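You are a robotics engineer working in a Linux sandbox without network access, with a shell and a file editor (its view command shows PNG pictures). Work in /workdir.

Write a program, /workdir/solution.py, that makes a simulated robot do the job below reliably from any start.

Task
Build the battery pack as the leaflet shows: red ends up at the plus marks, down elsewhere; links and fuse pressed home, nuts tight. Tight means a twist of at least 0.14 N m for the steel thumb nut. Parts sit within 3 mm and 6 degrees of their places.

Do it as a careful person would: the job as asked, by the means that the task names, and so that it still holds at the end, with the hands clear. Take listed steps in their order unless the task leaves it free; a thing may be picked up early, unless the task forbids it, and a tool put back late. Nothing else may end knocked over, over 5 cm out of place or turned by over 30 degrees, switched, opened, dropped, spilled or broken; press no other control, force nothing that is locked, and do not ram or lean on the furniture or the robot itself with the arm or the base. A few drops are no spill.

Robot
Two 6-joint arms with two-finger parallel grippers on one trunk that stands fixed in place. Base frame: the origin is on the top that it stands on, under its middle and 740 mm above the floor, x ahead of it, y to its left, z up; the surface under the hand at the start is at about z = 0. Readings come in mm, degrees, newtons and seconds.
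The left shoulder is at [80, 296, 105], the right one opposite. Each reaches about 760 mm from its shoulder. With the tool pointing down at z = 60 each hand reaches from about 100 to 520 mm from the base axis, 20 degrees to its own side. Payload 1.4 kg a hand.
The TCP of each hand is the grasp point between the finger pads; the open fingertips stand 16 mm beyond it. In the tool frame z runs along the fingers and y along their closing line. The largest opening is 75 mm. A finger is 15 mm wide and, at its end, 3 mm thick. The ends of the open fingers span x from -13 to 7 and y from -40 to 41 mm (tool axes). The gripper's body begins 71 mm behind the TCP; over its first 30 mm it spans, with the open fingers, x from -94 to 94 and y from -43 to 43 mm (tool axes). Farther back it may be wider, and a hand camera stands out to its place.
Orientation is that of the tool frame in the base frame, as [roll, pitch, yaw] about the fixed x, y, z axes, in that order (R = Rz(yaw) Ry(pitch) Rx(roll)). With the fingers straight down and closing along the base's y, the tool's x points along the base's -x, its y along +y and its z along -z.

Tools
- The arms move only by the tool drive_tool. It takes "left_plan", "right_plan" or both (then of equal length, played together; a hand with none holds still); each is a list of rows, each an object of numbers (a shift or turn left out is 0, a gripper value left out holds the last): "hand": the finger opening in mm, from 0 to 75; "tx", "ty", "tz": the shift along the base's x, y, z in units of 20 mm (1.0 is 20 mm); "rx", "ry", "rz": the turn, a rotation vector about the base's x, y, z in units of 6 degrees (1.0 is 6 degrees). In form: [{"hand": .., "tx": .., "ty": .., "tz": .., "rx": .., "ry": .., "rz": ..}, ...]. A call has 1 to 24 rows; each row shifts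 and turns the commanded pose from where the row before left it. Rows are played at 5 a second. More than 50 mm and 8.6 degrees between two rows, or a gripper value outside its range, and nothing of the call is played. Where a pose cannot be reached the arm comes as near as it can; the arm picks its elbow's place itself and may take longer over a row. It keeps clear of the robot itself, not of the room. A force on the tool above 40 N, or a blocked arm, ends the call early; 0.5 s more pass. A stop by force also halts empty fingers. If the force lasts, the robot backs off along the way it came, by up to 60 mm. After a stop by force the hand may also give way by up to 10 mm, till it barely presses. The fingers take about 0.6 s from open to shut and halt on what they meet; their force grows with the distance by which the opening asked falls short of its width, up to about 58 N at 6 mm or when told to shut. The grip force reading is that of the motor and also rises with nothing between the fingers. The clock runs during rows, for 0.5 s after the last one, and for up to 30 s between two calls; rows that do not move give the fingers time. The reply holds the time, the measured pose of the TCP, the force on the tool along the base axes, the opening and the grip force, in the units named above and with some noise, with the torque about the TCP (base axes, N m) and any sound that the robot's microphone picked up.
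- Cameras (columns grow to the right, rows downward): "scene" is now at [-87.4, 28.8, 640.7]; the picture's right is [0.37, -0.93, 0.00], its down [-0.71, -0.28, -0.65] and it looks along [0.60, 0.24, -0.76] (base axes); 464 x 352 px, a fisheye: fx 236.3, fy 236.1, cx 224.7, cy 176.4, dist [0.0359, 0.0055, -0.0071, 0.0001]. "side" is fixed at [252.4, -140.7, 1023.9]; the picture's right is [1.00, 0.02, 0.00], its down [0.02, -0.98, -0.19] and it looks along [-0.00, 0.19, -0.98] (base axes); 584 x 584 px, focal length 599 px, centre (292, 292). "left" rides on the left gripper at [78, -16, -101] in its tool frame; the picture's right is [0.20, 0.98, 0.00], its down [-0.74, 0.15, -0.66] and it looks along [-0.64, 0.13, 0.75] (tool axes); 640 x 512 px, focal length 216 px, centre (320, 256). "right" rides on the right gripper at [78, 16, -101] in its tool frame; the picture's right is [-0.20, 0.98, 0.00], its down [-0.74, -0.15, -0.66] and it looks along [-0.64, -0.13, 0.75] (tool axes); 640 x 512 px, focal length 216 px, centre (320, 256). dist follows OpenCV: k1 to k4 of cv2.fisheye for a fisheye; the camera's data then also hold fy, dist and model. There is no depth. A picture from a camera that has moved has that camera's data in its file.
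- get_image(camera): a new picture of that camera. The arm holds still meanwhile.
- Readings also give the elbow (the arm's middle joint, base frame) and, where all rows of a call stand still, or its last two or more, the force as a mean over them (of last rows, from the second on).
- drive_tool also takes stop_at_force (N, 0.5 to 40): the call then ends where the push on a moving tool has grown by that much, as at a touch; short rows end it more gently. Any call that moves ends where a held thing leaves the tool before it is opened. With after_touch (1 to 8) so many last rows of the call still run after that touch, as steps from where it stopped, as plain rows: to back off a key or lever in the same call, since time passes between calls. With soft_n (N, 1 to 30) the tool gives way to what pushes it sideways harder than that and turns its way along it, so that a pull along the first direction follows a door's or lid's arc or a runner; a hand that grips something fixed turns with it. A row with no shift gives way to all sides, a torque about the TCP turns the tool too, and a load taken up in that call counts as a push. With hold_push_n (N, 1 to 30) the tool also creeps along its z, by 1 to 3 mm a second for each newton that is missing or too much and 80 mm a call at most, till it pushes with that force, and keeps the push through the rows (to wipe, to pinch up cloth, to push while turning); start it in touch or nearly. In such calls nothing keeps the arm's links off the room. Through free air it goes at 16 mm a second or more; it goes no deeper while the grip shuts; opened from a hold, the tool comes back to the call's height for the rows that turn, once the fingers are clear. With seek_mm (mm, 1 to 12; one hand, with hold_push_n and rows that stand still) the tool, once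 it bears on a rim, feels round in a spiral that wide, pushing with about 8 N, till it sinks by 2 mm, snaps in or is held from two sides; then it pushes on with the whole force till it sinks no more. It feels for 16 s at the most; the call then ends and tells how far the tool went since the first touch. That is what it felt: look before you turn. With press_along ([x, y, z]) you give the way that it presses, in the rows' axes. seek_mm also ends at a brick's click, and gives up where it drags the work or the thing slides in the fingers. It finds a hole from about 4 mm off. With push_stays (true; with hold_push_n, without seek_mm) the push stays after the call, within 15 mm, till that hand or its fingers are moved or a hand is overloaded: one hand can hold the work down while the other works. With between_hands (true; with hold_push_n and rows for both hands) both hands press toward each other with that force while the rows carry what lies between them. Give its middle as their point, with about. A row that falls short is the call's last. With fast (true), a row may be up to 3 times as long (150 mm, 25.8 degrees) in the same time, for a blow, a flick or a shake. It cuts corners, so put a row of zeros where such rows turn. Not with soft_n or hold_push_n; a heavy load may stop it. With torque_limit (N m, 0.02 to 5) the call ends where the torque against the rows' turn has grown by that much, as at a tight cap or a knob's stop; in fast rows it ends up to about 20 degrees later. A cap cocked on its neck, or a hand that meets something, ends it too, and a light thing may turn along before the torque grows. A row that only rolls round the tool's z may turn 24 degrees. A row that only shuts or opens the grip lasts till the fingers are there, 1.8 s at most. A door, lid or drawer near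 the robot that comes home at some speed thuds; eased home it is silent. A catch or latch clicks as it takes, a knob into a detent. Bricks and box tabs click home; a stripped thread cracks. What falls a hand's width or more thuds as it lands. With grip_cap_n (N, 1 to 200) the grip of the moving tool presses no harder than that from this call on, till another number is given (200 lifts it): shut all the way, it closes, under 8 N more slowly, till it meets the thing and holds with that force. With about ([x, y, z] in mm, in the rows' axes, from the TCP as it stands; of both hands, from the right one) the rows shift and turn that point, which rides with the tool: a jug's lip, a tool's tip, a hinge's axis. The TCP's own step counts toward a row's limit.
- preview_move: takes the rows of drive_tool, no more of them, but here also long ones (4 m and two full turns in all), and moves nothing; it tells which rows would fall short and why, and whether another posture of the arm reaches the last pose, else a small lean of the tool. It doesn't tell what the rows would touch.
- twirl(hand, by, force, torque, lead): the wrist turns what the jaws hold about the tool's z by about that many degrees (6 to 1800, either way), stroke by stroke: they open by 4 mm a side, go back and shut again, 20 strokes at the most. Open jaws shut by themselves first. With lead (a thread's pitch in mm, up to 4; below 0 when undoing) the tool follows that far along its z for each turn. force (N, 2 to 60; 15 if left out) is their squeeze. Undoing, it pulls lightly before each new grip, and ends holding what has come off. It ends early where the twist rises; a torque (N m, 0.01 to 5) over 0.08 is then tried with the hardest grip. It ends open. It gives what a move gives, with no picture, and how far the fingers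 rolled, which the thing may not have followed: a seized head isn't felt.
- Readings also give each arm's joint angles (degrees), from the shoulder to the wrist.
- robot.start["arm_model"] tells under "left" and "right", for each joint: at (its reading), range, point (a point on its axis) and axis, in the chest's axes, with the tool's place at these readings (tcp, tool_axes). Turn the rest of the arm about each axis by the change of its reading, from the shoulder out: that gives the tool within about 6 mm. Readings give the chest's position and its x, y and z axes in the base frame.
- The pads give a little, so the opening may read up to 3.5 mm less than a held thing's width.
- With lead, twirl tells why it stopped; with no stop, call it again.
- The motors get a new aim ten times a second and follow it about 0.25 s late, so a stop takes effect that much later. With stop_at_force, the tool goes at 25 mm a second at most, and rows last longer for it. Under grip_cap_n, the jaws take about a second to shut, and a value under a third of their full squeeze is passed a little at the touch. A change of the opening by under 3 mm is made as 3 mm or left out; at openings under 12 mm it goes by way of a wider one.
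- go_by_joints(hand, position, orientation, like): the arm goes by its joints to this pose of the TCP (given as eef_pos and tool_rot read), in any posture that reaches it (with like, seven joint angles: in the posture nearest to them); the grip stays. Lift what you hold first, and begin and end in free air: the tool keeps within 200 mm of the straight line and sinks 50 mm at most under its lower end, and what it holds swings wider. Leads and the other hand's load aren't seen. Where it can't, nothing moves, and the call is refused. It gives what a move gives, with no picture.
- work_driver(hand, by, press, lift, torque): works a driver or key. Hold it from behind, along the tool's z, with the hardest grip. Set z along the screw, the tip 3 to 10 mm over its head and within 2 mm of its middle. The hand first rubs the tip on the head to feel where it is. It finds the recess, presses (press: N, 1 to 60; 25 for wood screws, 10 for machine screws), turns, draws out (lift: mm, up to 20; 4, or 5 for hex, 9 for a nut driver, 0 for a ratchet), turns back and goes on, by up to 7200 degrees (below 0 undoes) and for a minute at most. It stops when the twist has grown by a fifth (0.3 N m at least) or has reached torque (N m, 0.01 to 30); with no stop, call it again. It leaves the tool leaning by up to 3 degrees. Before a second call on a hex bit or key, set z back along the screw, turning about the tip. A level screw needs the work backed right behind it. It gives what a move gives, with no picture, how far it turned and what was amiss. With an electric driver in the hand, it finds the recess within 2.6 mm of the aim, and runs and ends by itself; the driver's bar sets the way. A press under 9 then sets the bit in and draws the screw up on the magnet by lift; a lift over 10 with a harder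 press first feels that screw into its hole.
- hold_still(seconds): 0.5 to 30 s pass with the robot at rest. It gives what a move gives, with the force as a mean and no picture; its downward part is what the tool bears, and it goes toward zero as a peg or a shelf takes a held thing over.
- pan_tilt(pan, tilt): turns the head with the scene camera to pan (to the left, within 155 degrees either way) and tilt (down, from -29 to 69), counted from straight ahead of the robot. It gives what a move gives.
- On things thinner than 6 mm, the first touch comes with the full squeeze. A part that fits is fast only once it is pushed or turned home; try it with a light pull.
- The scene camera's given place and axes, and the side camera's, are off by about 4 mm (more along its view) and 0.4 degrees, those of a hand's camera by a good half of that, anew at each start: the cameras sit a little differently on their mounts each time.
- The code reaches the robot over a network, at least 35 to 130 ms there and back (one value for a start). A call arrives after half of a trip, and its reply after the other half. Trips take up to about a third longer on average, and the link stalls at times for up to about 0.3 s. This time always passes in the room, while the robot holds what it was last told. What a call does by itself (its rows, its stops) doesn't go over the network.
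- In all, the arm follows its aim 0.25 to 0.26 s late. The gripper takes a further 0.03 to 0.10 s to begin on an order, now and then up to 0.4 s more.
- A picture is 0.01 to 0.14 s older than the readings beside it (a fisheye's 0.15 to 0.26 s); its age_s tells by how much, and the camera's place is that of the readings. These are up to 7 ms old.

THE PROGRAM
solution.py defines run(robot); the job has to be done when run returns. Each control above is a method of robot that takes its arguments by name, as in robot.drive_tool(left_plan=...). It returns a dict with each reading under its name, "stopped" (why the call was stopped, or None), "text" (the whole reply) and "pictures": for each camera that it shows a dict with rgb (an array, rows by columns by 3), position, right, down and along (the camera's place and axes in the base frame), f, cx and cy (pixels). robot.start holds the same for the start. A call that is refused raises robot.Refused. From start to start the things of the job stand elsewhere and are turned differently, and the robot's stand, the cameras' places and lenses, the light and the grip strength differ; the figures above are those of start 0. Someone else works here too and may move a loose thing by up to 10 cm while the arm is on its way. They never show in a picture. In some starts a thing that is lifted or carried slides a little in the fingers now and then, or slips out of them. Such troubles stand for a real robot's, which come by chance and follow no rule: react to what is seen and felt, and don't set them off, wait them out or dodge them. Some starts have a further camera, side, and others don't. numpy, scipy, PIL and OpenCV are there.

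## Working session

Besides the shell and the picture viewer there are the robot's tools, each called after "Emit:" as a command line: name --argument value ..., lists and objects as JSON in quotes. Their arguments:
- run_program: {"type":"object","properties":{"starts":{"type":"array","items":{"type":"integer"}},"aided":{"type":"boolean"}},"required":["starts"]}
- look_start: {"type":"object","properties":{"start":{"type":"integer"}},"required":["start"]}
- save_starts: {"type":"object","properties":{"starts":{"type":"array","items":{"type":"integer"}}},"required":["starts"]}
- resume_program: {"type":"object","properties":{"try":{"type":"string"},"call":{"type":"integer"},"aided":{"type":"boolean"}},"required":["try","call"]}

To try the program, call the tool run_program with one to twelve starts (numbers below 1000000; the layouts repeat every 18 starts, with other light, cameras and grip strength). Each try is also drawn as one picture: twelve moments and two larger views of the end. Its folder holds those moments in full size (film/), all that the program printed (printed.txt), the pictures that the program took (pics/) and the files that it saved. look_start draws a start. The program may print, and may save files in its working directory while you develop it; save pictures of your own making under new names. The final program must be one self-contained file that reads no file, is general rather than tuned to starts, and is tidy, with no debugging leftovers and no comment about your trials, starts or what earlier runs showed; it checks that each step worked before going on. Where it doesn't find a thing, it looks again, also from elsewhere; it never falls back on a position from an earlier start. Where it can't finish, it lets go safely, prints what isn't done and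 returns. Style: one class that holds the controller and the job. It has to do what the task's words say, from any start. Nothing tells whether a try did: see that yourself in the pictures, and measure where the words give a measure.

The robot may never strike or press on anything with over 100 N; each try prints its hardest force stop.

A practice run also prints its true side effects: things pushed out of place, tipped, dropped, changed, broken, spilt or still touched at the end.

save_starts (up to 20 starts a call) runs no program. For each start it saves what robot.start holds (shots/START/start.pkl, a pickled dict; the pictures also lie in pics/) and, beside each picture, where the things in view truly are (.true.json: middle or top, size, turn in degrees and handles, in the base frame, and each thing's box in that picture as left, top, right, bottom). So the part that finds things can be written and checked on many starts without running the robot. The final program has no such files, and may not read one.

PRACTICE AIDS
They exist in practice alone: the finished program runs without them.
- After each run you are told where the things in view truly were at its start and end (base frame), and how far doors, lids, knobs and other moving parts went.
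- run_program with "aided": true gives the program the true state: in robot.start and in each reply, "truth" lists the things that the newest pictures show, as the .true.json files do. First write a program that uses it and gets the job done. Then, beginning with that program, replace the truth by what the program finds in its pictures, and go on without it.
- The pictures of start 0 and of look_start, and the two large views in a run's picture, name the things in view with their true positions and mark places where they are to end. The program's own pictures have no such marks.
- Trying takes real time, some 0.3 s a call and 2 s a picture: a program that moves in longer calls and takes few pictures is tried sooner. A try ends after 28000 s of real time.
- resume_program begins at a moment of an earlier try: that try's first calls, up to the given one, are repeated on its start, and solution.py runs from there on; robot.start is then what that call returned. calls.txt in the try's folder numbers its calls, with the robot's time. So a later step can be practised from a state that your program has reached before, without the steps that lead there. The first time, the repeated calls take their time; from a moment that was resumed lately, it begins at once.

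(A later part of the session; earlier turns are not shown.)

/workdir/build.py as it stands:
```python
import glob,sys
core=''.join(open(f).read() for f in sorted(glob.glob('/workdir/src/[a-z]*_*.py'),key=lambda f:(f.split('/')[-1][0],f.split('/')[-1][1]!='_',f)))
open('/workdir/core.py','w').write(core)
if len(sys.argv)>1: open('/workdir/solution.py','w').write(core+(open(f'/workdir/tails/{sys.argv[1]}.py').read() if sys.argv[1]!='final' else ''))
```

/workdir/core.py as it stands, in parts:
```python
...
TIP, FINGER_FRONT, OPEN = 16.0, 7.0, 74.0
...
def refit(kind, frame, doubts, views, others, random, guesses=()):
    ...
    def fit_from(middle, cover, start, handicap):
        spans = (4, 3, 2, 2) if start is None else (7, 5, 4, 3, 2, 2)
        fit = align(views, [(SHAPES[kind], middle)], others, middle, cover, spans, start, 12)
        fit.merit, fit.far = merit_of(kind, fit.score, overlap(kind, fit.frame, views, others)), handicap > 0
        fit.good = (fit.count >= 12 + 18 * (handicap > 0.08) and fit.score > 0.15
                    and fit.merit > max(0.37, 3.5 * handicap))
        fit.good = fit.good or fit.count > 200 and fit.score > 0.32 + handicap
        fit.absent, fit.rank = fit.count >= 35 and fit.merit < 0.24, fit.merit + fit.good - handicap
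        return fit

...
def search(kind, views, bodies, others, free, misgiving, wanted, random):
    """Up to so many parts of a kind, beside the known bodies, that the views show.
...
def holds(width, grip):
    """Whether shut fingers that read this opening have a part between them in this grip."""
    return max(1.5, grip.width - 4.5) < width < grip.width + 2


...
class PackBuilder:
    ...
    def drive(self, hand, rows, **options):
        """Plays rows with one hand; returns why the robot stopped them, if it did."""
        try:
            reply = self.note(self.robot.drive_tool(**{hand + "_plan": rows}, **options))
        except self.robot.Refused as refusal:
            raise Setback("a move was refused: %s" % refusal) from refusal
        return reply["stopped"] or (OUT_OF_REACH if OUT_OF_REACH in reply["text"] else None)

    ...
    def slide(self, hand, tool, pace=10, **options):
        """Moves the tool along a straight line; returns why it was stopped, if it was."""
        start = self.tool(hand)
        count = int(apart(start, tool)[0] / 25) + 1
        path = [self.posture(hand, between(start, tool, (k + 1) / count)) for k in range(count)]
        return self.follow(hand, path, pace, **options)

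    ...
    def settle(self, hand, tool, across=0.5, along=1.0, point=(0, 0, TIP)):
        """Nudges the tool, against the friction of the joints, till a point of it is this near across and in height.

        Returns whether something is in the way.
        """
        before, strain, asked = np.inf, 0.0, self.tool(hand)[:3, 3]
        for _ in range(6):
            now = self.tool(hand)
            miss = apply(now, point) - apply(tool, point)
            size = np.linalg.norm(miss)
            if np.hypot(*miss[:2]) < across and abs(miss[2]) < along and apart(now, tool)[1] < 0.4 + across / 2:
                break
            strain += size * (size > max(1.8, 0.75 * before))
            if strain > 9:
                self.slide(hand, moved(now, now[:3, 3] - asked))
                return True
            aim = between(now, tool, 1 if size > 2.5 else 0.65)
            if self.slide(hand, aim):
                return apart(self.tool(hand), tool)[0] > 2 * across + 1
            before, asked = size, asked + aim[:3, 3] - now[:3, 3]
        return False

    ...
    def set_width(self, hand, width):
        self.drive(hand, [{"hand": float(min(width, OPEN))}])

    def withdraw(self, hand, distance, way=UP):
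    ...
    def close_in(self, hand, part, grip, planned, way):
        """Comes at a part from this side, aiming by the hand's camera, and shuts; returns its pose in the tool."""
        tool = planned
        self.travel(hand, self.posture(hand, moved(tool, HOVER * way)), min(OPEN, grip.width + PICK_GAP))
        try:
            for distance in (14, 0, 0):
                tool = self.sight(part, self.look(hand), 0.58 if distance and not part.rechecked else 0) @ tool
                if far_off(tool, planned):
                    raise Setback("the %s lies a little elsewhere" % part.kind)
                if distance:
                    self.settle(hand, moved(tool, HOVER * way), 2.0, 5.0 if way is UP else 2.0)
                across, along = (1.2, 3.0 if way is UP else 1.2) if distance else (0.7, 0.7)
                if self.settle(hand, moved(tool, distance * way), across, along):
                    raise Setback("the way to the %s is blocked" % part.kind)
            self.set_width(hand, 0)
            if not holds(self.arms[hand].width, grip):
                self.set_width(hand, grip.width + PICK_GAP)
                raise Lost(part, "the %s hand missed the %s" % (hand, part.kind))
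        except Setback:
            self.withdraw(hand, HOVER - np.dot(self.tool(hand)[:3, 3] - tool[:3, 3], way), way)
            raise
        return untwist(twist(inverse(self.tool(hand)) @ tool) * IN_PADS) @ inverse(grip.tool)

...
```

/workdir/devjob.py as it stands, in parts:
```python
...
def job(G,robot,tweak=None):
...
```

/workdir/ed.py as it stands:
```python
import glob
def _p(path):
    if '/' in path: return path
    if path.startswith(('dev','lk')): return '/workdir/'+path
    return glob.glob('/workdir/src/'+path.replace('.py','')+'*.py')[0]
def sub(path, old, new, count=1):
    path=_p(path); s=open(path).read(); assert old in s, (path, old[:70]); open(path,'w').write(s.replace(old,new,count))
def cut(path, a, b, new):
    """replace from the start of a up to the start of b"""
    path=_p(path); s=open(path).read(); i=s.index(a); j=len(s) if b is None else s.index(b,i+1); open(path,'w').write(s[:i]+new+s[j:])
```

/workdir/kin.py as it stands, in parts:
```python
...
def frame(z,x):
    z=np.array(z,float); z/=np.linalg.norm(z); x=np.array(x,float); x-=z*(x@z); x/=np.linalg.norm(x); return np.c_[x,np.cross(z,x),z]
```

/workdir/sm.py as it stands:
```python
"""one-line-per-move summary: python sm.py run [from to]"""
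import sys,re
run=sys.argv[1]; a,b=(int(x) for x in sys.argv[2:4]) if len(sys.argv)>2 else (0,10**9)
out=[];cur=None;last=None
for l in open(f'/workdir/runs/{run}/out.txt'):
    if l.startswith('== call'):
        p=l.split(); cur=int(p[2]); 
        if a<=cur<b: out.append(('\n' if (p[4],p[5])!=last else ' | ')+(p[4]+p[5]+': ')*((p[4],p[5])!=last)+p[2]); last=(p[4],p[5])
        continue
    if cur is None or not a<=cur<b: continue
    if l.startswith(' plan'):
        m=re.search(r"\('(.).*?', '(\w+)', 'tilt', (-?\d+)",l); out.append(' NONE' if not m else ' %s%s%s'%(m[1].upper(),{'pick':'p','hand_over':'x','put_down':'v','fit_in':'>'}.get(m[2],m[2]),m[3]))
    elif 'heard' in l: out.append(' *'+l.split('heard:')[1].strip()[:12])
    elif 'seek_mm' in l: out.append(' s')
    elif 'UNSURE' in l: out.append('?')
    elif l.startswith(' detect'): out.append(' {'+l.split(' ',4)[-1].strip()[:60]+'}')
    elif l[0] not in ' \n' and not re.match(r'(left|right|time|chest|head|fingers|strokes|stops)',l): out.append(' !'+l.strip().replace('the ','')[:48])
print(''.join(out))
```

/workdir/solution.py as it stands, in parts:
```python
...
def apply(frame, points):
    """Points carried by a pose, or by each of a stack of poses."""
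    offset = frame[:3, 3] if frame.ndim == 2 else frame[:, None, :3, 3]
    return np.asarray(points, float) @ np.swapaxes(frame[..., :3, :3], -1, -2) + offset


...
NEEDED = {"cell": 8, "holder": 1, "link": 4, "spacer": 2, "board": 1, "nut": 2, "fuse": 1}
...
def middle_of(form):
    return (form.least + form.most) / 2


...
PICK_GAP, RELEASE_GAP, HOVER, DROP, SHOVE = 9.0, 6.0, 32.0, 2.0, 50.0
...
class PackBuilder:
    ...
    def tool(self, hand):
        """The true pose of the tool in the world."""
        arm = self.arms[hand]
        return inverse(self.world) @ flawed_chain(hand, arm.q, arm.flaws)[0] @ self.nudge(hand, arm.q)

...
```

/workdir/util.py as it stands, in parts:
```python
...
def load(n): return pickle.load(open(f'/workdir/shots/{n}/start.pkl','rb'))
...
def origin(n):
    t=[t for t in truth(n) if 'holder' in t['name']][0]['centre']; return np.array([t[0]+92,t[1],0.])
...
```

View /workdir/v/tmp.png

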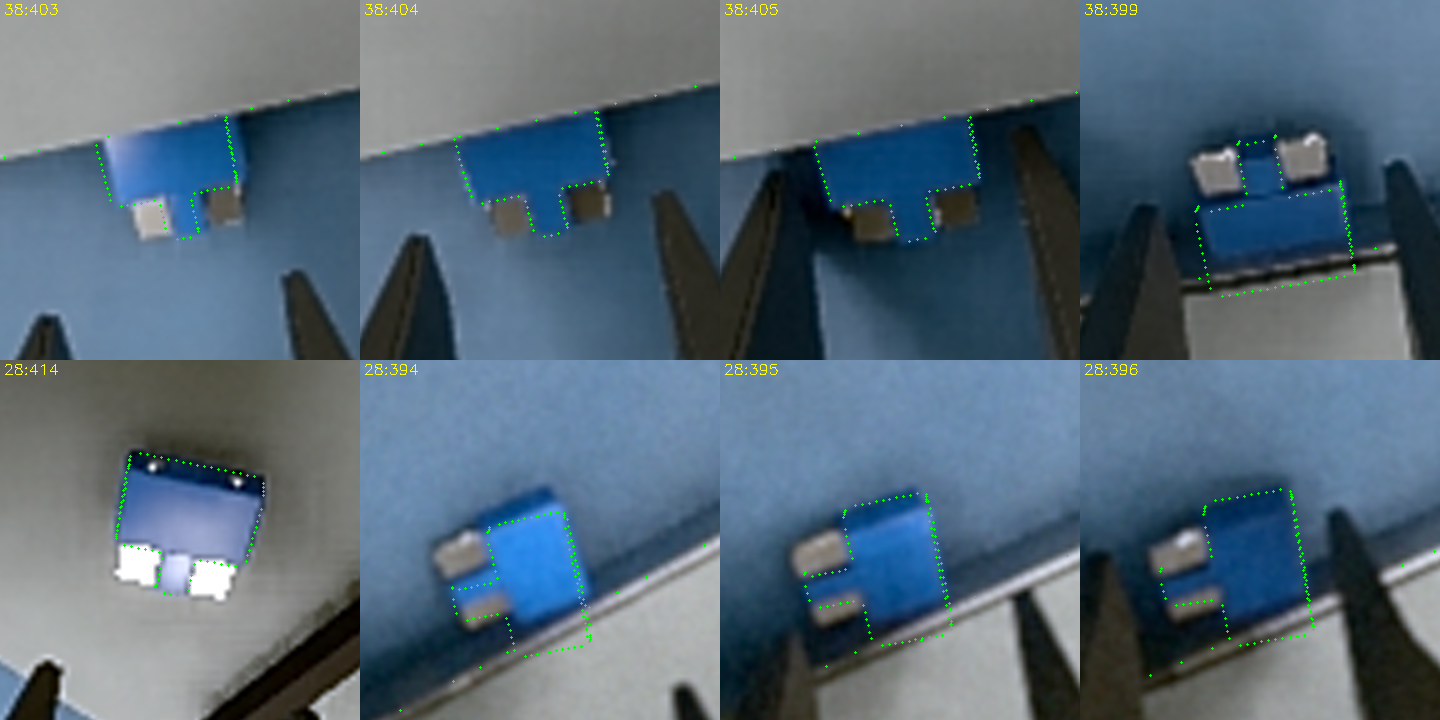

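```bash
cd /workdir && cat > /tmp/x.py <<'E'
import sys; sys.path.insert(0,'/workdir')
from ed import *
sub('c2_','''        fit.absent, fit.rank = fit.count >= 35 and fit.merit < 0.24, fit.merit + fit.good - handicap
''','''        fit.absent = fit.count >= 35 and fit.merit < (0.12 if kind == "fuse" else 0.24)
        fit.rank = fit.merit + fit.good - handicap
''')
sub('e4_','''        self.drive(hand, [{"hand": float(min(width, OPEN))}])
''','''        """Sets the opening of a hand; returns why the fingers were stopped, if they were."""
        return self.drive(hand, [{"hand": float(min(width, OPEN))}])
''')
sub('e4_','''            self.set_width(hand, 0)
            if not holds(self.arms[hand].width, grip):
''','''            stopped = self.set_width(hand, 0)
            if "force" in (stopped or "") or not holds(self.arms[hand].width, grip):
''')
sub('e1_','''            if self.slide(hand, aim):
''','''            if self.slide(hand, aim, 5):
''')
E
python /tmp/x.py; python sm.py 035_start134 | grep "^cell" | cut -c1-600; python sm.py 035_start139 | grep "Trying" | cut -c1-400;  python sm.py 035_start137 | grep "Trying" | cut -c1-400; python sm.py 035_start136 | grep "Trying" | cut -c1-400; grep -h "stopped" runs/035_*/out.txt | sed 's/\[[0-9]* /[/; s/row [0-9]*/row/; s/[0-9.]* N m/X/g' | cut -c1-110 | sort | uniq -c
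```

```text
cell4: 52 Lp10 | 64 L>10
cell3: 88 Lp10 !Trying anew: cell is not in left hand. {1s ce[-118 286 9]} | 105 Lp10 | 116 L>10
cell2: 145 Lp20 | 158 L>20
cell1: 179 Lp20 | 193 L>20
cell4: 227 Lp0 !Trying anew: cell is not seen as it was thought  {1s ce[25 325 9]} | 236 Lp10 | 251 Lx-40 | 268 R>20
cell3: 292 Lp20 | 307 Lx-57 | 327 R>-35
cell2: 372 Lp-10 | 389 Lx87 | 409 R>35 s
cell1: 449 Lp20 !Trying anew: cell is not in left hand.?? {1s ce[24 323 9]} | 468 Lp35????? | 489 Lv35 !Trying anew: cell cannot be put down so. | 498 Lv5 !Trying anew: cell was left as it hung. {1s ce[-240 -11 9]} | 518 Rp10 | 533 Rx59 | 549 L>20
cell2: 361 Lp0 !Trying anew: cell is not seen as it was thought ? {1s ce[-192 135 9]} | 371 Lp20??? !Trying anew: cell is not seen as it was thought  {1s ce[-191 136 9]} | 386 Lp0 | 405 Lx57 | 426 R>20
spacer1: 863 Lp20 !Trying anew: way to spacer is blocked. | 879 Lp20 | 896 L>20
cell4: 51 Lp10 !Trying anew: cell is not in left hand. {1s ce[-44 265 10]} | 74 Lp10 | 95 L>10
nut1: 1299 Rp20? !Trying anew: way to nut is blocked. | 1310 Rp20 | 1331 Rv20 | 1339 Lp10 | 1355 L>10
nut1: 988? {3s nu[100 -187 10]} !Trying anew: a nut had to be looked for again. | 1033 Rp10 | 1046 Rv10 | 1059 Lp10 | 1073 L>10 s
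fuse1: 1215 Rp10 | 1226 Rv10 | 1235 Lp10 !Trying anew: fuse is not seen as it was thought  {2s fu[-175 125 3]} | 1245 Lp10 | 1255 Lx-60 | 1273 R>20 *snap !The battery pack is built.
      1    [drive_tool] stopped in row (left hand): it sank and bears again, or is held from two sides; the commanded 
      5    [drive_tool] stopped in row (left hand): the held thing left the tool; the commanded pose is now the measur
     22    [drive_tool] stopped in row (left hand): the torque grew by the amount asked; the commanded pose is now the
      3    [drive_tool] stopped in row (right hand): it sank and bears again, or is held from two sides; the commanded
      1    [drive_tool] stopped in row (right hand): the force on the tool passed its limit at 48 N (the readings are 
      1    [drive_tool] stopped in row (right hand): the force on the tool passed its limit at 56 N (the readings are 
      4    [drive_tool] stopped in row (right hand): the held thing left the tool; the commanded pose is now the measu
     26    [drive_tool] stopped in row (right hand): the torque grew by the amount asked; the commanded pose is now th
      1    roll (np.float64(112.5), np.float64(-105.0)) {'torque_limit': 0.15} by -24 [-0.04, -0.06, -0.1] stopped in 
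      1    roll (np.float64(112.5), np.float64(-105.0)) {'torque_limit': 0.15} by -27 [0.03, -0.01, -0.05] stopped in 
      1    roll (np.float64(112.5), np.float64(-105.0)) {'torque_limit': 0.15} by -41 [-0.25, 0.01, -0.08] stopped in 
      1    roll (np.float64(112.5), np.float64(-82.5)) {'torque_limit': 0.15} by -59 [0.06, -0.12, -0.08] stopped in r
      1    roll (np.float64(112.5), np.float64(75.0)) {'torque_limit': 0.25} by -11 [-0.05, -0.01, 0.03] stopped in ro
      1    roll (np.float64(112.5), np.float64(75.0)) {'torque_limit': 0.25} by -13 [-0.24, -0.12, 0.06] stopped in ro
      1    roll (np.float64(112.5), np.float64(75.0)) {'torque_limit': 0.25} by -15 [-0.07, 0.06, 0.0] stopped in row 
      1    roll (np.float64(112.5), np.float64(75.0)) {'torque_limit': 0.25} by -35 [0.01, -0.03, -0.02] stopped in ro
      1    roll (np.float64(120.0), np.float64(-90.0)) {'torque_limit': 0.15} by -36 [-0.08, 0.01, -0.09] stopped in r
      1    roll (np.float64(120.0), np.float64(-90.0)) {'torque_limit': 0.15} by 150 [0.09, -0.1, -0.11] stopped in ro
      1    roll (np.float64(120.0), np.float64(-97.5)) {'torque_limit': 0.15} by -141 [0.01, -0.02, -0.08] stopped in 
      1    roll (np.float64(120.0), np.float64(-97.5)) {'torque_limit': 0.15} by -33 [-0.04, -0.01, -0.06] stopped in 
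      1    roll (np.float64(120.0), np.float64(-97.5)) {'torque_limit': 0.15} by -36 [-0.01, -0.15, 0.0] stopped in ro
      1    roll (np.float64(120.0), np.float64(-97.5)) {'torque_limit': 0.15} by -44 [-0.04, -0.07, -0.05] stopped in 
      1    roll (np.float64(120.0), np.float64(-97.5)) {'torque_limit': 0.15} by -45 [0.0, -0.05, -0.03] stopped in ro
      1    roll (np.float64(120.0), np.float64(-97.5)) {'torque_limit': 0.15} by -47 [-0.18, 0.03, -0.05] stopped in r
      1    roll (np.float64(120.0), np.float64(-97.5)) {'torque_limit': 0.15} by -48 [-0.02, -0.04, -0.05] stopped in 
      1    roll (np.float64(120.0), np.float64(-97.5)) {'torque_limit': 0.15} by -48 [-0.05, -0.03, -0.04] stopped in 
      1    roll (np.float64(120.0), np.float64(-97.5)) {'torque_limit': 0.15} by -51 [-0.05, -0.03, -0.08] stopped in 
      1    roll (np.float64(120.0), np.float64(82.5)) {'torque_limit': 0.25} by -10 [-0.07, 0.05, 0.04] stopped in row
      1    roll (np.float64(120.0), np.float64(82.5)) {'torque_limit': 0.25} by -11 [0.08, -0.12, 0.0] stopped in row 
      1    roll (np.float64(120.0), np.float64(82.5)) {'torque_limit': 0.25} by -12 [-0.03, 0.14, -0.03] stopped in ro
      1    roll (np.float64(120.0), np.float64(82.5)) {'torque_limit': 0.25} by -12 [-0.04, 0.05, 0.03] stopped in row
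      1    roll (np.float64(120.0), np.float64(82.5)) {'torque_limit': 0.25} by -13 [0.06, -0.09, -0.01] stopped in ro
      1    roll (np.float64(120.0), np.float64(82.5)) {'torque_limit': 0.25} by -13 [0.07, 0.08, 0.01] stopped in row 
      1    roll (np.float64(120.0), np.float64(82.5)) {'torque_limit': 0.25} by -15 [0.02, -0.04, 0.01] stopped in row
      1    roll (np.float64(120.0), np.float64(82.5)) {'torque_limit': 0.25} by -15 [0.02, -0.18, 0.02] stopped in row
      1    roll (np.float64(120.0), np.float64(82.5)) {'torque_limit': 0.25} by -17 [0.12, -0.16, -0.05] stopped in ro
      1    roll (np.float64(120.0), np.float64(82.5)) {'torque_limit': 0.25} by -27 [-0.03, -0.07, -0.02] stopped in r
      1    roll (np.float64(120.0), np.float64(82.5)) {'torque_limit': 0.25} by -8 [0.02, -0.11, 0.02] stopped in row 
      1    roll (np.float64(127.5), np.float64(-90.0)) {'torque_limit': 0.15} by -54 [-0.07, 0.06, -0.02] stopped in r
      1    roll (np.float64(127.5), np.float64(-90.0)) {'torque_limit': 0.15} by -57 [0.03, 0.05, -0.09] stopped in ro
      1    roll (np.float64(127.5), np.float64(-90.0)) {'torque_limit': 0.15} by -80 [-0.17, 0.11, -0.09] stopped in r
      1    roll (np.float64(127.5), np.float64(90.0)) {'torque_limit': 0.25} by -16 [-0.03, -0.06, 0.04] stopped in ro
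      1    roll (np.float64(127.5), np.float64(90.0)) {'torque_limit': 0.25} by -21 [0.11, -0.01, 0.04] stopped in row
      1    roll (np.float64(127.5), np.float64(90.0)) {'torque_limit': 0.25} by -21 [0.13, -0.11, -0.04] stopped in ro
      1    roll (np.float64(150.0), np.float64(-67.5)) {'torque_limit': 0.15} by -98 [-0.01, 0.05, -0.05] stopped in r
      1    roll (np.float64(150.0), np.float64(112.5)) {'torque_limit': 0.25} by -11 [0.02, 0.04, -0.13] stopped in ro
      1    roll (np.float64(30.0), np.float64(-37.5)) {'torque_limit': 0.15} by -44 [-0.12, 0.01, -0.07] stopped in ro
      1    roll (np.float64(30.0), np.float64(-7.5)) {'torque_limit': 0.25} by -20 [0.04, 0.14, 0.05] stopped in row (
      1    roll (np.float64(75.0), np.float64(-60.0)) {'torque_limit': 0.15} by -54 [-0.08, -0.11, -0.07] stopped in r
      1    roll (np.float64(75.0), np.float64(37.5)) {'torque_limit': 0.25} by -23 [-0.07, 0.05, 0.01] stopped in row 
      1    roll (np.float64(82.5), np.float64(-60.0)) {'torque_limit': 0.15} by -17 [-0.04, -0.02, -0.07] stopped in r
      1    roll (np.float64(82.5), np.float64(-75.0)) {'torque_limit': 0.15} by -120 [-0.01, -0.02, -0.01] stopped in 
      1    roll (np.float64(82.5), np.float64(45.0)) {'torque_limit': 0.25} by -19 [-0.03, -0.01, -0.02] stopped in ro
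      1    roll (np.float64(82.5), np.float64(45.0)) {'torque_limit': 0.25} by -29 [0.05, -0.02, -0.05] stopped in row
      1    roll (np.float64(97.5), np.float64(-82.5)) {'torque_limit': 0.15} by -91 [-0.04, 0.01, -0.07] stopped in ro
      1    roll (np.float64(97.5), np.float64(60.0)) {'torque_limit': 0.25} by -14 [0.06, 0.0, -0.02] stopped in row (
```

```bash
cd /workdir && python build.py && grep -l "nut is not in" runs/0[23]*/out.txt | while read f; do r=$(echo $f | cut -d/ -f2); echo "$r: $(tail -1 $f)"; python sm.py $r | grep "^nut" | grep "not in" | cut -c1-420; done; for d in runs/029_* runs/030_*; do echo "$d $(tail -1 $d/out.txt | cut -c1-80)"; done | grep -v "is built"
```

```text
020_start14: numpy.linalg.LinAlgError: SVD did not converge
nut2: 2705 Lp0 | 2720 L>0 s s s !nut does not go into its place | 2787 Lv1??? | 2796 Lp0??? | 2813 L>0 *thud !nut is not in left hand {3s} {2s nu[-49 146 24]0.71} | 2842 Lp0 | 2862 L>0 !stopped: arm has no room for strokes arm has no  !stopped: grip shut on nothing grip shut on nothi
027_start78: Not done: nuts; fuse.
nut1: 1179 Lp20 | 1193 Lv20 | 1201 Lp10 | 1212 L>9 s s !Trying anew: nut does not go into its place. | 1306 Lv5 !Trying anew: no clear way for right hand. | 1306 Lv5 !Trying anew: nut is not in left hand. {3s} {9s}??? {11s} | 1383 {9s} !Trying anew: a nut had to be looked for again. | 1431?? {10s} !Trying anew: a nut had to be looked for again. | 1475??? {9s} !Trying anew: a nut had to be looked for again. | 1521?? {
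030_start76: The battery pack is built.
nut1: 1151 Rp25???? !Trying anew: nut is not in right hand.? {1s nu[114 -176 10]0.65} | 1176 Rp28????? | 1196 Rv25 | 1212 Lp50 | 1228 Lv-40 | 1237 Lp10 | 1250 L>10
031_start113: The battery pack is built.
nut1: 1080 Lp20 | 1101 Lv20 | 1109 Lp10 !Trying anew: nut is not in left hand. {4s} {2s nu[71 148 24]0.76} | 1150 Lp40 | 1167 Lv-30 | 1177 Rp45 | 1190 Rv-26 | 1204 Lp10 | 1224 L>10
035_start138: The battery pack is built.
nut1: 1123 Lp-10 | 1145 Lv-9 | 1161 Lp10 | 1181 L>10 !Trying anew: nut is not in left hand. {1s nu[-127 374 14]} | 1188 Lp-30????? | 1201 Lv40 | 1216 Rp50 | 1232 Rv-40 | 1242 Lp10 | 1262 L>10
runs/029_* 
runs/030_start74 Not done: links; spacers; board; nuts; fuse.
runs/030_start90 Not done: fuse.
runs/030_start93 Not done: links; fuse.
runs/030_start97 == call 992 t=1328 spacer 2 cpu 206
runs/030_start98 Not done: nuts; fuse.tail: cannot open 'runs/029_*/out.txt' for reading: No such file or directory
```

```bash
cd /workdir && python - <<'E'
import re,glob
for d in sorted(glob.glob('runs/02[5-9]_*')+glob.glob('runs/03[015]_*')):
    try: L=open(d+'/out.txt').read().split('\n')
    except: continue
    for i,l in enumerate(L):
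        if l.startswith('== call'): kind=l.split()[4]
        if l.startswith(' plan') and '(' in l:
            act=l.split("'")[3]
            if act=='pick': pk=re.search(r"'(\[.*?\])'",l)[1]; acts=[]
            acts.append(act)
        if 'left the tool' in l and l.strip().startswith('['):
            det=next((x for x in L[i:i+60] if x.startswith(' detect') and '[' in x),'')
            print(d[5:],kind,acts,re.search(r'row \d+',l)[0],'from',pk,'->',det[det.find('['):][:30])
E
```

```text
025_start54 cell ['pick', 'hand_over', 'fit_in'] row 5 from [-48.9 333.2 17.5] -> [-54 73 19]0.59
025_start54 cell ['pick', 'hand_over'] row 10 from [-97.7 334.4 17.5] -> [-59 135 19]0.63
025_start54 link ['pick', 'hand_over', 'fit_in'] row 6 from [22.0 -318.9 18.5] -> [-7 -92 31]0.63t
025_start58 link ['pick', 'hand_over'] row 6 from [-24.5 -195.0 28.2] -> [-60 -123 32]0.61
025_start59 holder ['pick', 'fit_in'] row 4 from [-92.0 1.1 36.1] -> [-65 -6 23]0.90t
025_start62 cell ['pick', 'hand_over'] row 5 from [-91.8 256.3 69.1] -> [-16 202 31]0.86
025_start62 cell ['pick'] row 4 from [27.1 173.0 40.3] -> [-8 198 31]0.46
025_start62 cell ['pick', 'put_down'] row 7 from [-0.8 192.7 40.1] -> [-21 144 21]0.74t
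026_start79 link ['pick', 'hand_over', 'fit_in', 'put_down'] row 18 from [33.7 -244.5 28.1] -> [-177 113 8]0.94
027_start78 nut ['pick', 'fit_in', 'put_down', 'put_down'] row 7 from [-89.9 91.3 30.7] -> 
030_start76 nut ['pick'] row 4 from [116.6 -175.4 18.6] -> [114 -176 10]0.65
030_start90 holder ['pick'] row 4 from [-92.0 1.0 36.1] -> [-91 0 18]0.84
030_start93 fuse ['pick', 'put_down'] row 15 from [-6.1 -37.6 123.2] -> 
031_start111 board ['pick'] row 4 from [-238.9 242.3 20.3] -> [-239 243 0]0.79
031_start113 nut ['pick'] row 4 from [59.8 119.7 30.7] -> [71 148 24]0.76
035_start130 holder ['pick', 'fit_in'] row 6 from [-92.0 -1.0 36.0] -> [-85 -3 18]
035_start132 link ['pick', 'put_down'] row 7 from [-176.1 -290.7 17.7] -> [-168 -275 6]
035_start133 cell ['pick'] row 4 from [13.9 147.3 68.8] -> [15 148 10]
035_start133 link ['pick', 'put_down'] row 8 from [-39.0 -190.6 27.8] -> [-106 -18 20]
035_start134 cell ['pick'] row 4 from [-132.5 279.7 59.1] -> [-118 286 9]
035_start134 cell ['pick'] row 4 from [29.4 331.4 18.3] -> [24 323 9]
035_start134 holder ['pick', 'fit_in'] row 4 from [-92.0 1.0 36.1] -> [-59 -5 24]t
035_start137 cell ['pick'] row 4 from [-44.9 264.5 69.1] -> [-44 265 10]
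035_start138 nut ['pick', 'fit_in'] row 9 from [1.5 331.6 20.7] -> [-127 374 14]
```

```bash
cd /workdir && cat > tails/stress.py <<'E'


import sys; sys.path.insert(0,'/workdir')
from devjob import *
from util import origin
def tweak(b):
    n=int(os.getcwd().split('start')[-1]); rng=np.random.default_rng(n); B=PackBuilder; org=np.array(origin(n%18))
    J=json.load(open('/workdir/stress.json')); P=J.get(str(n),J['*']); st=dict(left=None,trav=0,drops={},empty=0,truth={})
    for s,k in zip(b.stages,P.get('stages',[9]*8)): s.goals=s.goals[:k]
    def wrap(name):
        def deco(fn):
            o=getattr(B,name); f=lambda self,*a,**k: fn(o,self,*a,**k); f.__name__=name; setattr(B,name,f)
        return deco
    @wrap('pick')
    def _(o,self,move):
        k=move.part.kind; st['left']=None; o(self,move)
        if rng.random()<P[k] and st['drops'].get(k,0)<2: st['left']=int(rng.integers(2,13))
    @wrap('travel')
    def _(o,self,*a,**k):
        st['trav']+=1
        try: return o(self,*a,**k)
        finally: st['trav']-=1
    @wrap('drive')
    def _(o,self,hand,rows,**k):
        part=self.arms[hand].part
        if part and st['trav'] and st['left'] is not None:
            if st['left']<len(rows):
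                rows=rows[:st['left']+2]; rows[st['left']]['hand']=float(min(75,self.arms[hand].width+7)); st['left']=None
                st['drops'][part.kind]=st['drops'].get(part.kind,0)+1
                o(self,hand,rows); o(self,hand,[{'hand':0.0}]); print('   FORCED DROP',part.kind,self.tool(hand)[:3,3].round(),'w',self.arms[hand].width); st['truth']={}
                return 'the held thing left the tool'
            st['left']-=len(rows)
        return o(self,hand,rows,**k)
    @wrap('look')
    def _(o,self,hand):
        v=o(self,hand)
        for t in self.robot.last.get('truth') or []:
            if 'centre' in t: st['truth'][t['name'],tuple(np.array(t['centre'])-org)]=t.get('tilt')
        return v
    NAMES=dict(cell='lithium',holder='cell holder',link='link',spacer='spacer',board='board',nut='nut',fuse='fuse')
    @wrap('detect')
    def _(o,self,views,kinds,*a,**k):
        known=[apply(p.frame,middle_of(p.form)) for p in self.parts if p.kind in kinds]; m=len(self.parts); o(self,views,kinds,*a,**k)
        print('   TRUE',[([int(x) for x in c],t) for (name,c),t in st['truth'].items() if NAMES[kinds[0]] in name and all(np.linalg.norm(c-q)>5 for q in known)][-3:],
              'EST',[([int(round(x)) for x in apply(p.frame,middle_of(p.form))],int(np.degrees(np.arccos(np.clip(p.frame[2,2],-1,1))))) for p in self.parts[m:]])
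        st['empty']=st['empty']+1 if len(self.parts)==m else 0
    class GiveUp(Exception): pass
    @wrap('advance')
    def _(o,self,kind,goals):
        if st['empty']>=4 or self.robot.n-st['since']>250+220*len(st['stage'].goals): raise GiveUp()
        return o(self,kind,goals)
    @wrap('complete')
    def _(o,self,stage):
        st.update(since=self.robot.n,stage=stage,empty=0)
        try: ok=o(self,stage)
        except GiveUp: ok=False
        if not ok:
            print('STAGE FAILED',stage.name)
            if stage.kind in('holder','spacer','board') or any(p.hand for p in self.parts): return False
            stage.goals=[g for g in stage.goals if g.part]
            if stage is self.stages[0]: NEEDED['cell']=sum(p.kind=='cell' for p in self.parts)
        return True
    B.tighten=lambda self,hand,frame: True
@logged
def run(robot): job(globals(),robot,tweak)
E
echo '{"*":{"cell":0.2,"holder":0.6,"link":0.35,"spacer":0.6,"board":0.6,"nut":0.45,"fuse":0.6}}' > stress.json; python build.py stress; python -c "import ast;ast.parse(open('solution.py').read())"
```

```text
(no output)
```

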